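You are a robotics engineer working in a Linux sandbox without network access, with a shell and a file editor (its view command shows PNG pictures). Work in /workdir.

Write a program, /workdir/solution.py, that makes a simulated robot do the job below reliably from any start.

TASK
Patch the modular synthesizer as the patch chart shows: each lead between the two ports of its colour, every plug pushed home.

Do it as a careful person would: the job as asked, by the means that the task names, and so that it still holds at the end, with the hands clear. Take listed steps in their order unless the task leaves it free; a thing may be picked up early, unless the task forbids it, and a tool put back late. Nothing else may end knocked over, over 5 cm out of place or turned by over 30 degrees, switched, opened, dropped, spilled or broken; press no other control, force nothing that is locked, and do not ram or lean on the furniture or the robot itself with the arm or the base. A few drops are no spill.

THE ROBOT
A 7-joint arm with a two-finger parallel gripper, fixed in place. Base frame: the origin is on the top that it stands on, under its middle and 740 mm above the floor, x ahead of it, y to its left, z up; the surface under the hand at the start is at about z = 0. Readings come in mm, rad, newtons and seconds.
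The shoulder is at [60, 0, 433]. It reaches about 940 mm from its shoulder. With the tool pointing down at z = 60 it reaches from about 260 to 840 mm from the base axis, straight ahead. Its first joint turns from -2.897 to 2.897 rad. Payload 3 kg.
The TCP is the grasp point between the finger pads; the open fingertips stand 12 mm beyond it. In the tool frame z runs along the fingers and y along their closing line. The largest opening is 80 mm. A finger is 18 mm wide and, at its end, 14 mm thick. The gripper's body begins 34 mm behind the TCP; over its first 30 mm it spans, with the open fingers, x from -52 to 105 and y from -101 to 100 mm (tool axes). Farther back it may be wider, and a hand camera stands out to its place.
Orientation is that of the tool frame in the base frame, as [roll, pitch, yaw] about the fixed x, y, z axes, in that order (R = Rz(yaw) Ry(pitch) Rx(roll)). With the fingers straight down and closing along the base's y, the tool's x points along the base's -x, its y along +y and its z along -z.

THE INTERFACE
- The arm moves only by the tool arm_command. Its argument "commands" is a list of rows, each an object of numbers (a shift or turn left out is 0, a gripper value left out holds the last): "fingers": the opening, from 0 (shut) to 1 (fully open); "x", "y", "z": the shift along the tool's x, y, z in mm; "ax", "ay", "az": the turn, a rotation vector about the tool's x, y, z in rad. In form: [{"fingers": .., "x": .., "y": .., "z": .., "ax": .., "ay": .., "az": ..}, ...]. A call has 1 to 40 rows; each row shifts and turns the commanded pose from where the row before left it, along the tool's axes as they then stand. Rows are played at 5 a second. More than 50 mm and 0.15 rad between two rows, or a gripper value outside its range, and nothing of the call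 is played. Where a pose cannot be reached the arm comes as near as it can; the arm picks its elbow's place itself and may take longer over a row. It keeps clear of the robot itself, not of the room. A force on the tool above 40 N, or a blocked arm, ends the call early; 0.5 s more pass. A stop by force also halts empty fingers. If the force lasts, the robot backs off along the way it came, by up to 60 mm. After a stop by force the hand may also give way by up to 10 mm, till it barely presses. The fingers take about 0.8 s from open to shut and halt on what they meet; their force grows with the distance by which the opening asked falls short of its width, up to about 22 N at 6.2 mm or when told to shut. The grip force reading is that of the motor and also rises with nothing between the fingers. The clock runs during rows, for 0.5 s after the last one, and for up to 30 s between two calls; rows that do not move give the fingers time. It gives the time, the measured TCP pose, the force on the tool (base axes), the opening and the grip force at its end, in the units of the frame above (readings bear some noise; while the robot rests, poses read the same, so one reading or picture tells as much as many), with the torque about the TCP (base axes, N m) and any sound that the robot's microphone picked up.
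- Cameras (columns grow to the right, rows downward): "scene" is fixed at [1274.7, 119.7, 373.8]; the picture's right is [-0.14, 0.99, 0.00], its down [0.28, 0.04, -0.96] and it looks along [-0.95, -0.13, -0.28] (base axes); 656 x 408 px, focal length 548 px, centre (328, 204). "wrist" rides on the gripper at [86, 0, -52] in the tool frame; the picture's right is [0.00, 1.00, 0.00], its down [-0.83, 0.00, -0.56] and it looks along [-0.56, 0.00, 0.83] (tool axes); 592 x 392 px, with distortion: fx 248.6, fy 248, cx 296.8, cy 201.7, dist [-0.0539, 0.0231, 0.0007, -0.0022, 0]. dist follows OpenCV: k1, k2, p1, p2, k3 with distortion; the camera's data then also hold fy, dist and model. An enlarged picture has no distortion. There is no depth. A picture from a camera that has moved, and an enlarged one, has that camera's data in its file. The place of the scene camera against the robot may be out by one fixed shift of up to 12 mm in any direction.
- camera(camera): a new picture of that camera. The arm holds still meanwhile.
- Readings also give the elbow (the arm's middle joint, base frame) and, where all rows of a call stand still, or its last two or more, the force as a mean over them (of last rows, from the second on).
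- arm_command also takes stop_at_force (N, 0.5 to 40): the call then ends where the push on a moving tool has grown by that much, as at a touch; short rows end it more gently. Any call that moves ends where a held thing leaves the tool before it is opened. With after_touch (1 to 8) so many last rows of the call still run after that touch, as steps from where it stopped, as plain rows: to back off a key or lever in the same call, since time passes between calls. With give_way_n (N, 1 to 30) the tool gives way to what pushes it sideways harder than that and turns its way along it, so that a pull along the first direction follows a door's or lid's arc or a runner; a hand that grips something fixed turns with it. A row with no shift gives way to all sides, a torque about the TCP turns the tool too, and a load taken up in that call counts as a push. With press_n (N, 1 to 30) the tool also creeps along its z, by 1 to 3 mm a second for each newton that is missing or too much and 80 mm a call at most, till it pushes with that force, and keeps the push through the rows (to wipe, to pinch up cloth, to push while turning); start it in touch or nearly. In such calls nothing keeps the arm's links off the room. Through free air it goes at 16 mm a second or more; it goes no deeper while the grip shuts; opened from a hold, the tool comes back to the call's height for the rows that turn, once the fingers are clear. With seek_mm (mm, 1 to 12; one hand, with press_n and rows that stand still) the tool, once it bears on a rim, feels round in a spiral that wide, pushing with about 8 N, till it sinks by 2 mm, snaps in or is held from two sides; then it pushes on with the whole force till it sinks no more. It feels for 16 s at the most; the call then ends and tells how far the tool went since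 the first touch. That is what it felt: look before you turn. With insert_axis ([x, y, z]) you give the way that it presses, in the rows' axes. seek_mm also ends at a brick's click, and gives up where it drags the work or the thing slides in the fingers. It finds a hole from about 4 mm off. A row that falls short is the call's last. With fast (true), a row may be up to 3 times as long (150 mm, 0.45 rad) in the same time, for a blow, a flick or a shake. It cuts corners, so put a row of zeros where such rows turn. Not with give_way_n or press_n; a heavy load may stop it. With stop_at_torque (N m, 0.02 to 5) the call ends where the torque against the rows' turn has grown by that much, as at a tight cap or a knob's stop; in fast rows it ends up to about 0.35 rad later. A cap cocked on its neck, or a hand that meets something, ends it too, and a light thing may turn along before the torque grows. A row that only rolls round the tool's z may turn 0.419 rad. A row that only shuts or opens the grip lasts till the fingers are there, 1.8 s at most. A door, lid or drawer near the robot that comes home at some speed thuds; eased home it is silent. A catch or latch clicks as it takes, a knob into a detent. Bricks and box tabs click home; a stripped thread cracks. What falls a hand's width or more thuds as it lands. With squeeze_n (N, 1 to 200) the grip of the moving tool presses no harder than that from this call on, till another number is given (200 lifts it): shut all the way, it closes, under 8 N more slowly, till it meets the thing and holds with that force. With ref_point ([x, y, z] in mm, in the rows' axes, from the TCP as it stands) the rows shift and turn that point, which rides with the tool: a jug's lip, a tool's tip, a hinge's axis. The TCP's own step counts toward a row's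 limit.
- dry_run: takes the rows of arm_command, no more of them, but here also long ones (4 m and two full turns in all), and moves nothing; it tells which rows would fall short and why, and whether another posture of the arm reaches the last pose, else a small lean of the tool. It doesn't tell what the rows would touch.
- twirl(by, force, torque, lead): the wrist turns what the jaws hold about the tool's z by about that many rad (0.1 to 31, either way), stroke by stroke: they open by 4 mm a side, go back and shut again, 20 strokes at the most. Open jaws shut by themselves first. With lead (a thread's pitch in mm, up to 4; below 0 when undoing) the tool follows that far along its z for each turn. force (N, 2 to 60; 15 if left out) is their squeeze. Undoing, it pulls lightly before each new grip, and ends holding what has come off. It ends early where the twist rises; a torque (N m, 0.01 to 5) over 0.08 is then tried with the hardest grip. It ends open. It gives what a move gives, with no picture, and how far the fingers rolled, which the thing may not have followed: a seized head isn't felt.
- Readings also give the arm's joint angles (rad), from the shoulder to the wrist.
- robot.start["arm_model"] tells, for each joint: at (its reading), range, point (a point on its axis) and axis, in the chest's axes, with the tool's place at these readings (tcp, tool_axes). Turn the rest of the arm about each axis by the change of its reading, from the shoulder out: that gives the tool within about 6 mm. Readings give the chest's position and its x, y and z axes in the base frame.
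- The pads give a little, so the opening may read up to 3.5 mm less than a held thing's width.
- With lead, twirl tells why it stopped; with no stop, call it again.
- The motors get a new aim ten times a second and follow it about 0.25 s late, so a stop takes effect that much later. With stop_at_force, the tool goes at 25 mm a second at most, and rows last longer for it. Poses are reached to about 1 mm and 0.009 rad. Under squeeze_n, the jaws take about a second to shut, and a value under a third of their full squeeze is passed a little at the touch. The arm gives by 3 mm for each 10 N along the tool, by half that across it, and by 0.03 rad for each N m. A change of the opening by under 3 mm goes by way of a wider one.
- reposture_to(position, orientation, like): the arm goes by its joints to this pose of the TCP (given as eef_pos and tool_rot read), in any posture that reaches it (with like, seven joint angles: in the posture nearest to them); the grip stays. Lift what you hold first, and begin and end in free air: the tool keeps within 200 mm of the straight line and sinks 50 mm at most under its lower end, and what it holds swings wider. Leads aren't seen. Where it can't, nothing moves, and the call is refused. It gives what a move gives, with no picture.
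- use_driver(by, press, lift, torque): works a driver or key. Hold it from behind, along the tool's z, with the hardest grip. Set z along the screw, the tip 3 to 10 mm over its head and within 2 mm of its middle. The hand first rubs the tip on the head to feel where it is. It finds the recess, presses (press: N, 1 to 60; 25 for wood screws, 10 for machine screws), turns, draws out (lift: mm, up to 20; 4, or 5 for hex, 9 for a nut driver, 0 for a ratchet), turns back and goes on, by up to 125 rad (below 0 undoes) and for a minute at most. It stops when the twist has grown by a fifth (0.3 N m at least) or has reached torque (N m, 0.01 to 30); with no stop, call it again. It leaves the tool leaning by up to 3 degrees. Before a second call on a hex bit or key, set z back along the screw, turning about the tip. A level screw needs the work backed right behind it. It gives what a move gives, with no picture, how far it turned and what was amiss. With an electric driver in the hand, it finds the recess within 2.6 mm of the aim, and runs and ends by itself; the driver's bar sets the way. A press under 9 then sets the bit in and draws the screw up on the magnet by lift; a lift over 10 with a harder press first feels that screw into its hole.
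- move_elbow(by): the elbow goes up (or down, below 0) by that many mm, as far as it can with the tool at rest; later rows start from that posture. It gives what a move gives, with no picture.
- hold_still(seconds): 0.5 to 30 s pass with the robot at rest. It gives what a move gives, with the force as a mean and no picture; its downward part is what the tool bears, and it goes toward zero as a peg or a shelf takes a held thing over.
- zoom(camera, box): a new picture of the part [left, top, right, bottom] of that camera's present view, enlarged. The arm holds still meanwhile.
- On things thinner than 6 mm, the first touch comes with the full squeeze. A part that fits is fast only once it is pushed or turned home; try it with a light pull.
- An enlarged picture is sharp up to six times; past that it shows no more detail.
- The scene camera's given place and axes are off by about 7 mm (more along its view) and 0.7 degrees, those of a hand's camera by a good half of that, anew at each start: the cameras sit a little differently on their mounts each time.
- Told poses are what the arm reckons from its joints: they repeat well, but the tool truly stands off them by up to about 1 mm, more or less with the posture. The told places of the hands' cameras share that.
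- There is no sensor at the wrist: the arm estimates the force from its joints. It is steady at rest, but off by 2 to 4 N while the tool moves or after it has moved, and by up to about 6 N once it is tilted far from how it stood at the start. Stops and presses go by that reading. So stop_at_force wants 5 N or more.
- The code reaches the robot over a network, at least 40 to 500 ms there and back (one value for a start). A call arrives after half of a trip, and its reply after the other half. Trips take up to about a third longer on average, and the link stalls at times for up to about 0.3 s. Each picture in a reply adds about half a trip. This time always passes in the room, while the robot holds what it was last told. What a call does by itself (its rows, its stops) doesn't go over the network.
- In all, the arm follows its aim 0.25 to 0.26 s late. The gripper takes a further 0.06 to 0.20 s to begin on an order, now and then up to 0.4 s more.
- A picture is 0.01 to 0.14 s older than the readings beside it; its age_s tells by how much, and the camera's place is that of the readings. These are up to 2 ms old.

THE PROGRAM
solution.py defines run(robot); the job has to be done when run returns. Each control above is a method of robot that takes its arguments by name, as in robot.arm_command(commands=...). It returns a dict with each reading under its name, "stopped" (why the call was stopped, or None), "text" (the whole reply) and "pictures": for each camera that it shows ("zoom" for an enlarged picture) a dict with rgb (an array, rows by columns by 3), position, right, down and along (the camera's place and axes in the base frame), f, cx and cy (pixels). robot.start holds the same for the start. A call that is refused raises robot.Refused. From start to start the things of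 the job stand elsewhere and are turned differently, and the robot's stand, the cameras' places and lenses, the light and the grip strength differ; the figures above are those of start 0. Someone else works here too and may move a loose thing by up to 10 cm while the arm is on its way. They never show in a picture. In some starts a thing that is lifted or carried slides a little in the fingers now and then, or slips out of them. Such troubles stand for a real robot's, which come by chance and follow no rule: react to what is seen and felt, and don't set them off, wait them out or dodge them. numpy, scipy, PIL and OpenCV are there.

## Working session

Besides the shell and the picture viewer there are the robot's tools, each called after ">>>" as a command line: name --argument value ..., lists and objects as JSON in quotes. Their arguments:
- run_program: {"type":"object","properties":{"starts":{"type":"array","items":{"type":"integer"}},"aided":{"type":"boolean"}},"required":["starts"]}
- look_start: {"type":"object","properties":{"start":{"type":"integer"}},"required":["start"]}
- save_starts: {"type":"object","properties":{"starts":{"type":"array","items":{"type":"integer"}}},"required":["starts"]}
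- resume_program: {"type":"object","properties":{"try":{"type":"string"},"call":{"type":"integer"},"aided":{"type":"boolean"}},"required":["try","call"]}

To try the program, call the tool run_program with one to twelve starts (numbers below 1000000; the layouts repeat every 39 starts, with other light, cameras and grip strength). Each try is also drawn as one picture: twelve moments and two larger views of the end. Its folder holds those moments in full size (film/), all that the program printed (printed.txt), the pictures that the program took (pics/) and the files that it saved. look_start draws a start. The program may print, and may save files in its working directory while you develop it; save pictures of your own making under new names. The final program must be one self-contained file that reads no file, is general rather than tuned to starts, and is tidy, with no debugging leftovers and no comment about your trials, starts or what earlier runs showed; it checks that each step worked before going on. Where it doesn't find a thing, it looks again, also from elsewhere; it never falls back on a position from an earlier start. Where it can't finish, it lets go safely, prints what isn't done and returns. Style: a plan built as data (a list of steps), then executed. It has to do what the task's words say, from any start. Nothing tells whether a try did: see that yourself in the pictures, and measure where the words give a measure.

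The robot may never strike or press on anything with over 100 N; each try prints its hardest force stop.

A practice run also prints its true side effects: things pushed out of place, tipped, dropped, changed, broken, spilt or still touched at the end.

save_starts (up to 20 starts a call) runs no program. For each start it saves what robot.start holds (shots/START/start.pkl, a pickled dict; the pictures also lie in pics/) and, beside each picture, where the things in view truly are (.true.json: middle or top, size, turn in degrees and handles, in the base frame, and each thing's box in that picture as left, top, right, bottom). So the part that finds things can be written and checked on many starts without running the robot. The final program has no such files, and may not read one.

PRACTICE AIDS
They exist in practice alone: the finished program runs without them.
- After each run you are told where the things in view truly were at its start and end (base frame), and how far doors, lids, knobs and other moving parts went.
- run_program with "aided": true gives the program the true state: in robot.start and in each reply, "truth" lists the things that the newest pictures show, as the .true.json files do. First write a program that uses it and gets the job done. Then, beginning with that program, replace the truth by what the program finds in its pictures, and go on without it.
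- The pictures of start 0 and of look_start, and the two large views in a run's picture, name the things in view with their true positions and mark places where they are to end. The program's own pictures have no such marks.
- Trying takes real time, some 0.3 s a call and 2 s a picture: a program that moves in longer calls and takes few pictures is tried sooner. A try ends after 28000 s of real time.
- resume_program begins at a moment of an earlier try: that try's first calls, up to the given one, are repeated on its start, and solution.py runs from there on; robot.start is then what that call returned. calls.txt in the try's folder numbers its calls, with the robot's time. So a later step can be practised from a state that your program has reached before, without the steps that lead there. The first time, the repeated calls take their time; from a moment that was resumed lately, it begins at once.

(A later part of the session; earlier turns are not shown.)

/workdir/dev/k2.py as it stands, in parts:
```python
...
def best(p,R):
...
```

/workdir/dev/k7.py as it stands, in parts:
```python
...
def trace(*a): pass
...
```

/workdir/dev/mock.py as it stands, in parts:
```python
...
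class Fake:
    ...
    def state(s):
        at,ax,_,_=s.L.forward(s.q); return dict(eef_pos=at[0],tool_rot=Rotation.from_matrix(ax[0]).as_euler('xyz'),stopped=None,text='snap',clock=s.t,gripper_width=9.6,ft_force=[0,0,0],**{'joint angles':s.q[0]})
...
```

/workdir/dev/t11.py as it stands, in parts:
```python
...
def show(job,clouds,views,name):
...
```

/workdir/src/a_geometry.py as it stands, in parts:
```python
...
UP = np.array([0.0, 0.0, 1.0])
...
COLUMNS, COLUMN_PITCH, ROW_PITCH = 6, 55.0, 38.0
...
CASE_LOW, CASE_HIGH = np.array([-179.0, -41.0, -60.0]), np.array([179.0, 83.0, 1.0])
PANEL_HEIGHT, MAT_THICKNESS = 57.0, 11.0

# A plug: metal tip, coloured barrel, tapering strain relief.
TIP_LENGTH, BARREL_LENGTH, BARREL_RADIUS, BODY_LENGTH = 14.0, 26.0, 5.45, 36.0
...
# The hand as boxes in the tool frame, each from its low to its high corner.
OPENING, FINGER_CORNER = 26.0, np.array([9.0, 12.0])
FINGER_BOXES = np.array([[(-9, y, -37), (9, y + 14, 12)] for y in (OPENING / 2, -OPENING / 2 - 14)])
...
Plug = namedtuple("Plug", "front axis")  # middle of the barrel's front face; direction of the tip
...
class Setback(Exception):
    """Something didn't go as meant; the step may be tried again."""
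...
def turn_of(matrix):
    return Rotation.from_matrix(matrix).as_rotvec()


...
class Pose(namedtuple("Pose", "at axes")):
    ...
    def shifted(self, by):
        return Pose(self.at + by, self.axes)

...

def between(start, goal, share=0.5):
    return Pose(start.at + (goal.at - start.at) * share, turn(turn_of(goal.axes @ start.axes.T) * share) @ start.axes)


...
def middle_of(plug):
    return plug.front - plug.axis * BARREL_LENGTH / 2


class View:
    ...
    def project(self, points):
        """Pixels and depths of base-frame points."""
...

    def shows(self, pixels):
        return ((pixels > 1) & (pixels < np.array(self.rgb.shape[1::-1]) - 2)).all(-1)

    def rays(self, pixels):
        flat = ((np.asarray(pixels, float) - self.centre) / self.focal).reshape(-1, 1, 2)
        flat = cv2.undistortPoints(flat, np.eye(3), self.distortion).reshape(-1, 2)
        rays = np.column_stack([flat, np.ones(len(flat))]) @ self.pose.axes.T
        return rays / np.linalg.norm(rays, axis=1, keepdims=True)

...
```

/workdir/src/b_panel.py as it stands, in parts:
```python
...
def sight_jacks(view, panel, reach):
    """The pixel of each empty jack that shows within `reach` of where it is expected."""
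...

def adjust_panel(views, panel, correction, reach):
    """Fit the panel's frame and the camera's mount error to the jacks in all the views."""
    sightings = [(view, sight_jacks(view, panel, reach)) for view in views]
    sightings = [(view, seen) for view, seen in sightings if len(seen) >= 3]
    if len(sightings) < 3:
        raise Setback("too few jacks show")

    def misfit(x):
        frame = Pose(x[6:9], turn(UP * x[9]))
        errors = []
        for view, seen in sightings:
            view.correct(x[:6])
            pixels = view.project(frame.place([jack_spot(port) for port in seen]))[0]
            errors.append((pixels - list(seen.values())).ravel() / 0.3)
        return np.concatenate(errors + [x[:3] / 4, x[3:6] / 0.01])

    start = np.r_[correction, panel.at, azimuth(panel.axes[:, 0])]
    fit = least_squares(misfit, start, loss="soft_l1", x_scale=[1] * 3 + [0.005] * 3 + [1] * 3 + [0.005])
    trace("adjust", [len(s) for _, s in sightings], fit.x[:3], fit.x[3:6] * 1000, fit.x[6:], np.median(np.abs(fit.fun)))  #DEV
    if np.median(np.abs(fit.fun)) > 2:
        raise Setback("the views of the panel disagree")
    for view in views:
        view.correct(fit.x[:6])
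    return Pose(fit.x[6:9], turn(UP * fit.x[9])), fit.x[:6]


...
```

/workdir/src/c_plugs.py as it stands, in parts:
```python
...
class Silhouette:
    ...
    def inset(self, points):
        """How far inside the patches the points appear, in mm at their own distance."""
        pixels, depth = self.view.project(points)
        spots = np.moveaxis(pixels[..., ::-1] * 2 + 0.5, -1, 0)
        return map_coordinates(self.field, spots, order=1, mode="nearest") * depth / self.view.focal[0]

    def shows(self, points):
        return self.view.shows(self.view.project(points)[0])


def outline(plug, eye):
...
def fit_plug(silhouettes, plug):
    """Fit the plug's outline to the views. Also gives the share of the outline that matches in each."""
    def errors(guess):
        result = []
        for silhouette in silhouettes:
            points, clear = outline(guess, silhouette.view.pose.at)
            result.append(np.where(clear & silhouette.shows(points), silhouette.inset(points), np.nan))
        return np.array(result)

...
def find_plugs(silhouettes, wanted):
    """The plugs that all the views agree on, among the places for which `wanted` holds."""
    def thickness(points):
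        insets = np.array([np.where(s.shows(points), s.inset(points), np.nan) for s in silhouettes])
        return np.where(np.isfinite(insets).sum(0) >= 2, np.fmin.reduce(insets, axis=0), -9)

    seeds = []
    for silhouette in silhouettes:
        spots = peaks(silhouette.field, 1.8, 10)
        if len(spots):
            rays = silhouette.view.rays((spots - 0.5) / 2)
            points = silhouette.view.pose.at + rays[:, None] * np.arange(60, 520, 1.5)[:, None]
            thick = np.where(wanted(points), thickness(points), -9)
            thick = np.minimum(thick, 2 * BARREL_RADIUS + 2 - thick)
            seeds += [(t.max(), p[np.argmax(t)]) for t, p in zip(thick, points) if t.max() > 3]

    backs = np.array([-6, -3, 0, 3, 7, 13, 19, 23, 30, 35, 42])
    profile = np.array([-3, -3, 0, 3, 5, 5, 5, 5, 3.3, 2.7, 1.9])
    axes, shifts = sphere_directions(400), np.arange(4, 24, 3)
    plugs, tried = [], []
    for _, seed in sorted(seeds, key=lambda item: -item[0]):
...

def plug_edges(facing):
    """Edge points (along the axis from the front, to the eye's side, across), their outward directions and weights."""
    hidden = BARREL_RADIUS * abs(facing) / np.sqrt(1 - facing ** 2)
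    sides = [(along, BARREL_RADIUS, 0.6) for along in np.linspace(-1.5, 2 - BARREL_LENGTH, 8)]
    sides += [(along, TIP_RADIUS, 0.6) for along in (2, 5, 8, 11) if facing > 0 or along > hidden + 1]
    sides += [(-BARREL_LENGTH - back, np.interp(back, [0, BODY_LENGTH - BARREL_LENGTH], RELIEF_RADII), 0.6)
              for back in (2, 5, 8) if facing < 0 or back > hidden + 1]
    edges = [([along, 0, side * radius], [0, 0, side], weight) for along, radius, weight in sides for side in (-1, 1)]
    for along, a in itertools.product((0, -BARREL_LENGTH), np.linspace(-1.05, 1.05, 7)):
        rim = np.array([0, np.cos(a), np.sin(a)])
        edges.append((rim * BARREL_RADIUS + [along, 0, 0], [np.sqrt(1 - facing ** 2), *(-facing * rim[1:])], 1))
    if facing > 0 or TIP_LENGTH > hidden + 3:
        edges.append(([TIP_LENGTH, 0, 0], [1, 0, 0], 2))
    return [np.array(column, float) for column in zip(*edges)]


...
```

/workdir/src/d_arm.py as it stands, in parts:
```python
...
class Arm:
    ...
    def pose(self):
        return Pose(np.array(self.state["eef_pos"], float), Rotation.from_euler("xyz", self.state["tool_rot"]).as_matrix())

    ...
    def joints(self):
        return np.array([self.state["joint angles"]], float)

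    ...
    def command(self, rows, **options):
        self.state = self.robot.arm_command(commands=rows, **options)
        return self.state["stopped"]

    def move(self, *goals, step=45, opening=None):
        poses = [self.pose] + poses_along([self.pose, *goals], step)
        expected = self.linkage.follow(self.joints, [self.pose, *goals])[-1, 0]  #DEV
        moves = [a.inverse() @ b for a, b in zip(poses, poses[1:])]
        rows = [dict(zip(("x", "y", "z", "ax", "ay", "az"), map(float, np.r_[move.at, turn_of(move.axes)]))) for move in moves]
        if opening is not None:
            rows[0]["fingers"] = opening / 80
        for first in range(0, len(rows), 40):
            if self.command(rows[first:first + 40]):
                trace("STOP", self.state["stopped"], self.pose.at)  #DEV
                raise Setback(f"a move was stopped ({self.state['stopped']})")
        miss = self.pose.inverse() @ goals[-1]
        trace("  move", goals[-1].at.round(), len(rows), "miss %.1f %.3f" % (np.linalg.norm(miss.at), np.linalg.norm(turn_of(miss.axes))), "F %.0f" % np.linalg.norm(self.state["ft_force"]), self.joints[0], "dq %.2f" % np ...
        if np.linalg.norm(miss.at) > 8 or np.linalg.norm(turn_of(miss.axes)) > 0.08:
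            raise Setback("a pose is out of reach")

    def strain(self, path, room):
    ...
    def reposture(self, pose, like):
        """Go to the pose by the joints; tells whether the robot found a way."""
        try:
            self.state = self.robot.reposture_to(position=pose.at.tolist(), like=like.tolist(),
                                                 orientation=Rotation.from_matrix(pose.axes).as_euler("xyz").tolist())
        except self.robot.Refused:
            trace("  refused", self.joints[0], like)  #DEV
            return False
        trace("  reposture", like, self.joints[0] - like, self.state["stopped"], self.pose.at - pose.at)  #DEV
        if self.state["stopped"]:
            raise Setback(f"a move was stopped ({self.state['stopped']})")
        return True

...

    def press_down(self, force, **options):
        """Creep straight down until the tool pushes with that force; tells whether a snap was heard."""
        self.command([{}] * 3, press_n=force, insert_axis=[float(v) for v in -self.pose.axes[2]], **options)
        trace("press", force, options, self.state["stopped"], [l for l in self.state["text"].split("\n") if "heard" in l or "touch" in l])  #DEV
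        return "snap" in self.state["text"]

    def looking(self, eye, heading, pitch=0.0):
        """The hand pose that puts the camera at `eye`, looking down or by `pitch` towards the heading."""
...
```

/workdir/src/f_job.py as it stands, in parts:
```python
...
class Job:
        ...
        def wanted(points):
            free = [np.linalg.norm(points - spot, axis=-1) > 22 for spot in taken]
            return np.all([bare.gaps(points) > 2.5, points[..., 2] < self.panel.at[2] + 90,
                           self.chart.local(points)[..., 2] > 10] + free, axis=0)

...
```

```bash
cd /workdir; cp -r src dev/src_v3; grep -h '^press' runs/01[56]*/log.txt | sed 's/\[.*//' | sort | uniq -c; cat > /tmp/edit1.py <<'E'
import re
def sub(path, old, new, count=1):
    s = open(path).read()
    assert s.count(old) >= 1, (path, old)
    open(path, 'w').write(s.replace(old, new, count))
A='/workdir/src/a_geometry.py'; B='/workdir/src/b_panel.py'; C='/workdir/src/c_plugs.py'; D='/workdir/src/d_arm.py'
sub(A, 'PANEL_HEIGHT, MAT_THICKNESS = 57.0, 11.0\n', 'PANEL_HEIGHT, MAT_THICKNESS, MAT_FRONT = 57.0, 11.0, -240.0\n')
sub(A, 'OPENING, FINGER_CORNER = 26.0, np.array([9.0, 12.0])', 'OPENING, FINGER_CORNER = 29.0, np.array([9.0, 12.0])')
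sub(A, '''    def shows(self, pixels):
        return ((pixels > 1) & (pixels < np.array(self.rgb.shape[1::-1]) - 2)).all(-1)
''', '''    def shows(self, pixels):
        """Which pixels lie in the picture, and not on the shut fingers at its lower edge."""
        x, y = np.moveaxis((pixels - self.centre) / self.focal, -1, 0)
        on_fingers = (y > 0.31) & (np.abs(x) < 0.65 * y - 0.05)
        return ((pixels > 1) & (pixels < np.array(self.rgb.shape[1::-1]) - 2)).all(-1) & ~on_fingers
''')
sub(A, '''def between(start, goal, share=0.5):''', '''def distances(points, others):
    """From each of the points to each of the others."""
    return np.linalg.norm(np.reshape(points, (-1, 1, 3)) - np.reshape(others, (1, -1, 3)), axis=-1)


def between(start, goal, share=0.5):''')
sub(B, '''def adjust_panel(views, panel, correction, reach):''', '''def align_columns(views, panel):
    """The pattern also matches fairly well one column off; take the shift at which most jacks show."""
    shifts = [panel.shifted(panel.axes[:, 0] * COLUMN_PITCH * columns) for columns in (0, -1, 1)]
    return max(shifts, key=lambda shifted: sum(len(sight_jacks(view, shifted, 14)) for view in views))


def adjust_panel(views, panel, correction, reach):''')
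sub(C, '''    def shows(self, points):
        return self.view.shows(self.view.project(points)[0])

''', '''    def seen_inset(self, points):
        """The same, but not a number where the view doesn't show the points."""
        return np.where(self.view.shows(self.view.project(points)[0]), self.inset(points), np.nan)

    def sight_lines(self, spots, step):
        """For each of these places in the field, a row of points along its ray."""
        return self.view.pose.at + self.view.rays((spots - 0.5) / 2)[:, None] * np.arange(60, 500, step)[:, None]


def find_cable(silhouettes, wanted):
    """Points on the lead: where the middle of a thin patch in one view falls on such patches in the others."""
    found = [np.zeros((0, 3))]
    for silhouette in silhouettes:
        field = silhouette.field
        spots = np.argwhere((field > 0.2) & (field < 12) & (field > cv2.dilate(field, np.ones((3, 3))) - 0.2))
        if len(spots):
            spots = spots[np.unique(spots // 10, axis=0, return_index=True)[1]]
            points = silhouette.sight_lines(spots[::1 + len(spots) // 400, ::-1], 2)
            insets = np.array([other.seen_inset(points) for other in silhouettes])
            hits, misses = ((insets > -0.3) & (insets < 7)).sum(0), (insets < -1).sum(0)
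            score = (hits - misses + np.nansum(np.clip(insets, -1, 2), 0) / 100) * (wanted(points) & (hits >= 3 + misses))
            found.append(points[np.arange(len(points)), score.argmax(1)][score.max(1) > 0])
    points = np.vstack(found)
    points = points[np.unique(points // 6, axis=0, return_index=True)[1]]
    return points[(distances(points, points) < 12).sum(1) > 2] if len(points) else points

''')
sub(C, 'result.append(np.where(clear & silhouette.shows(points), silhouette.inset(points), np.nan))', 'result.append(np.where(clear, silhouette.seen_inset(points), np.nan))')
sub(C, '''        insets = np.array([np.where(s.shows(points), s.inset(points), np.nan) for s in silhouettes])
        return np.where(np.isfinite(insets).sum(0) >= 2, np.fmin.reduce(insets, axis=0), -9)
''', '''        """The least inset; of more than three views, one may be blocked."""
        insets = np.sort([silhouette.seen_inset(points) for silhouette in silhouettes], axis=0)
        count = np.isfinite(insets).sum(0)
        return np.where(count < 2, -9, np.where(count > 3, insets[1], insets[0]))
''')
sub(C, '''            rays = silhouette.view.rays((spots - 0.5) / 2)
            points = silhouette.view.pose.at + rays[:, None] * np.arange(60, 520, 1.5)[:, None]
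''', '''            points = silhouette.sight_lines(spots, 1.5)
''')
sub(C, '''    """The plugs that all the views agree on, among the places for which `wanted` holds."""''', '''    """The plugs that the views agree on, among the places for which `wanted` holds."""''')
sub(C, '''        if np.sort(shares)[-2:].mean() > 0.72 and shares.mean() > 0.5 \\
                and all(''', '''        best, ends = np.sort(shares)[-3:], np.array([plug.front, plug.front - plug.axis * BARREL_LENGTH])
        if best[1:].mean() > 0.72 and best.mean() > 0.55 and wanted(ends).all() \\
                and all(''')
sub(C, '''def plug_edges(facing):''', '''def rise_in(silhouettes, jack):
    """How far above home a plug stands in the jack: infinite if there is none, and None if the views don't tell."""
    insets = np.array([silhouette.seen_inset(jack + UP * np.array([[15], [20], [24]])).max() for silhouette in silhouettes])
    if (insets < 0).sum() >= 3 and not (insets > 2.5).sum() >= 2:
        return np.inf
    showing = [silhouette for silhouette, inset in zip(silhouettes, insets) if inset > 2.5]
    if len(showing) < 2:
        return None
    plug, shares = max((fit_plug(showing, Plug(jack + UP * rise, -UP)) for rise in (0, 6)), key=lambda fit: fit[1].sum())
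    trace("  rise", plug.front - jack, plug.axis, shares)  #DEV
    upright = np.linalg.norm((middle_of(plug) - jack)[:2]) < 3.5 and plug.axis[2] < -0.95
    return (plug.front - jack)[2] if upright and np.sort(shares)[-2] > 0.65 else None


def plug_edges(facing):''')
# arm
sub(D, '''    def move(self, *goals, step=45, opening=None):
        poses''', '''    def steer(self, goals, step, opening):
        """Send the rows that lead through the goals; tells how far off the last one the hand ends."""
        poses''')
sub(D, '''        if np.linalg.norm(miss.at) > 8 or np.linalg.norm(turn_of(miss.axes)) > 0.08:
            raise Setback("a pose is out of reach")
''', '''        return max(np.linalg.norm(miss.at), np.linalg.norm(turn_of(miss.axes)) * 100)

    def move(self, *goals, step=45, opening=None):
        miss = self.steer(goals, step, opening)
        if 3 < miss < 15:
            miss = self.steer(goals[-1:], 10, None)
        if miss > 8:
            raise Setback("a pose is out of reach")
''')
sub(D, '''        except self.robot.Refused:
            trace("  refused", self.joints[0], like)  #DEV
            return False''', '''        except self.robot.Refused as why:  #DEV
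            trace("  refused", self.joints[0], like, str(why)[:200])  #DEV
            return False  #DEV
        except self.robot.Refused:
            return False''')
sub(D, '''    def press_down(self, force, **options):
        """Creep straight down until the tool pushes with that force; tells whether a snap was heard."""
        self.command([{}] * 3, press_n=force, insert_axis=[float(v) for v in -self.pose.axes[2]], **options)
        trace("press", force, options, self.state["stopped"], [l for l in self.state["text"].split("\\n") if "heard" in l or "touch" in l])  #DEV
        return "snap" in self.state["text"]
''', '''    def press_down(self, force, seek):
        """Creep straight down, feel that far round for a hole and push into it; tells whether a snap was heard."""
        stopped = self.command([{}] * 3, press_n=force, seek_mm=seek, insert_axis=[float(v) for v in -self.pose.axes[2]])
        trace("press", force, seek, self.state["stopped"], [l for l in self.state["text"].split("\\n") if "heard" in l or "touch" in l], self.opening, self.state["ft_force"])  #DEV
        snapped = "snap" in self.state["text"]
        if not stopped:  # the arm still pushes
            self.command([dict(zip("xyz", map(float, self.pose.axes[2] * max(self.state["ft_force"][2], 0) / 4)))])
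        return snapped
''')
E
python3 /tmp/edit1.py
```

```text
      1 press 15 {'seek_mm': 4.5} None 
     18 press 15 {'seek_mm': 4.5} stopped in row 3: it sank and bears again, or is held from two sides; the commanded pose is now the measured one 
      1 press 15 {'seek_mm': 4.5} stopped in row 3: the held thing left the tool; the commanded pose is now the measured one 
      9 press 15 {'seek_mm': 4} stopped in row 3: it sank and bears again, or is held from two sides; the commanded pose is now the measured one 
      1 press 15 {'seek_mm': 5} None 
      1 press 15 {'seek_mm': 7} None 
      2 press 22 {} None 
      7 press 24 {} None 
```

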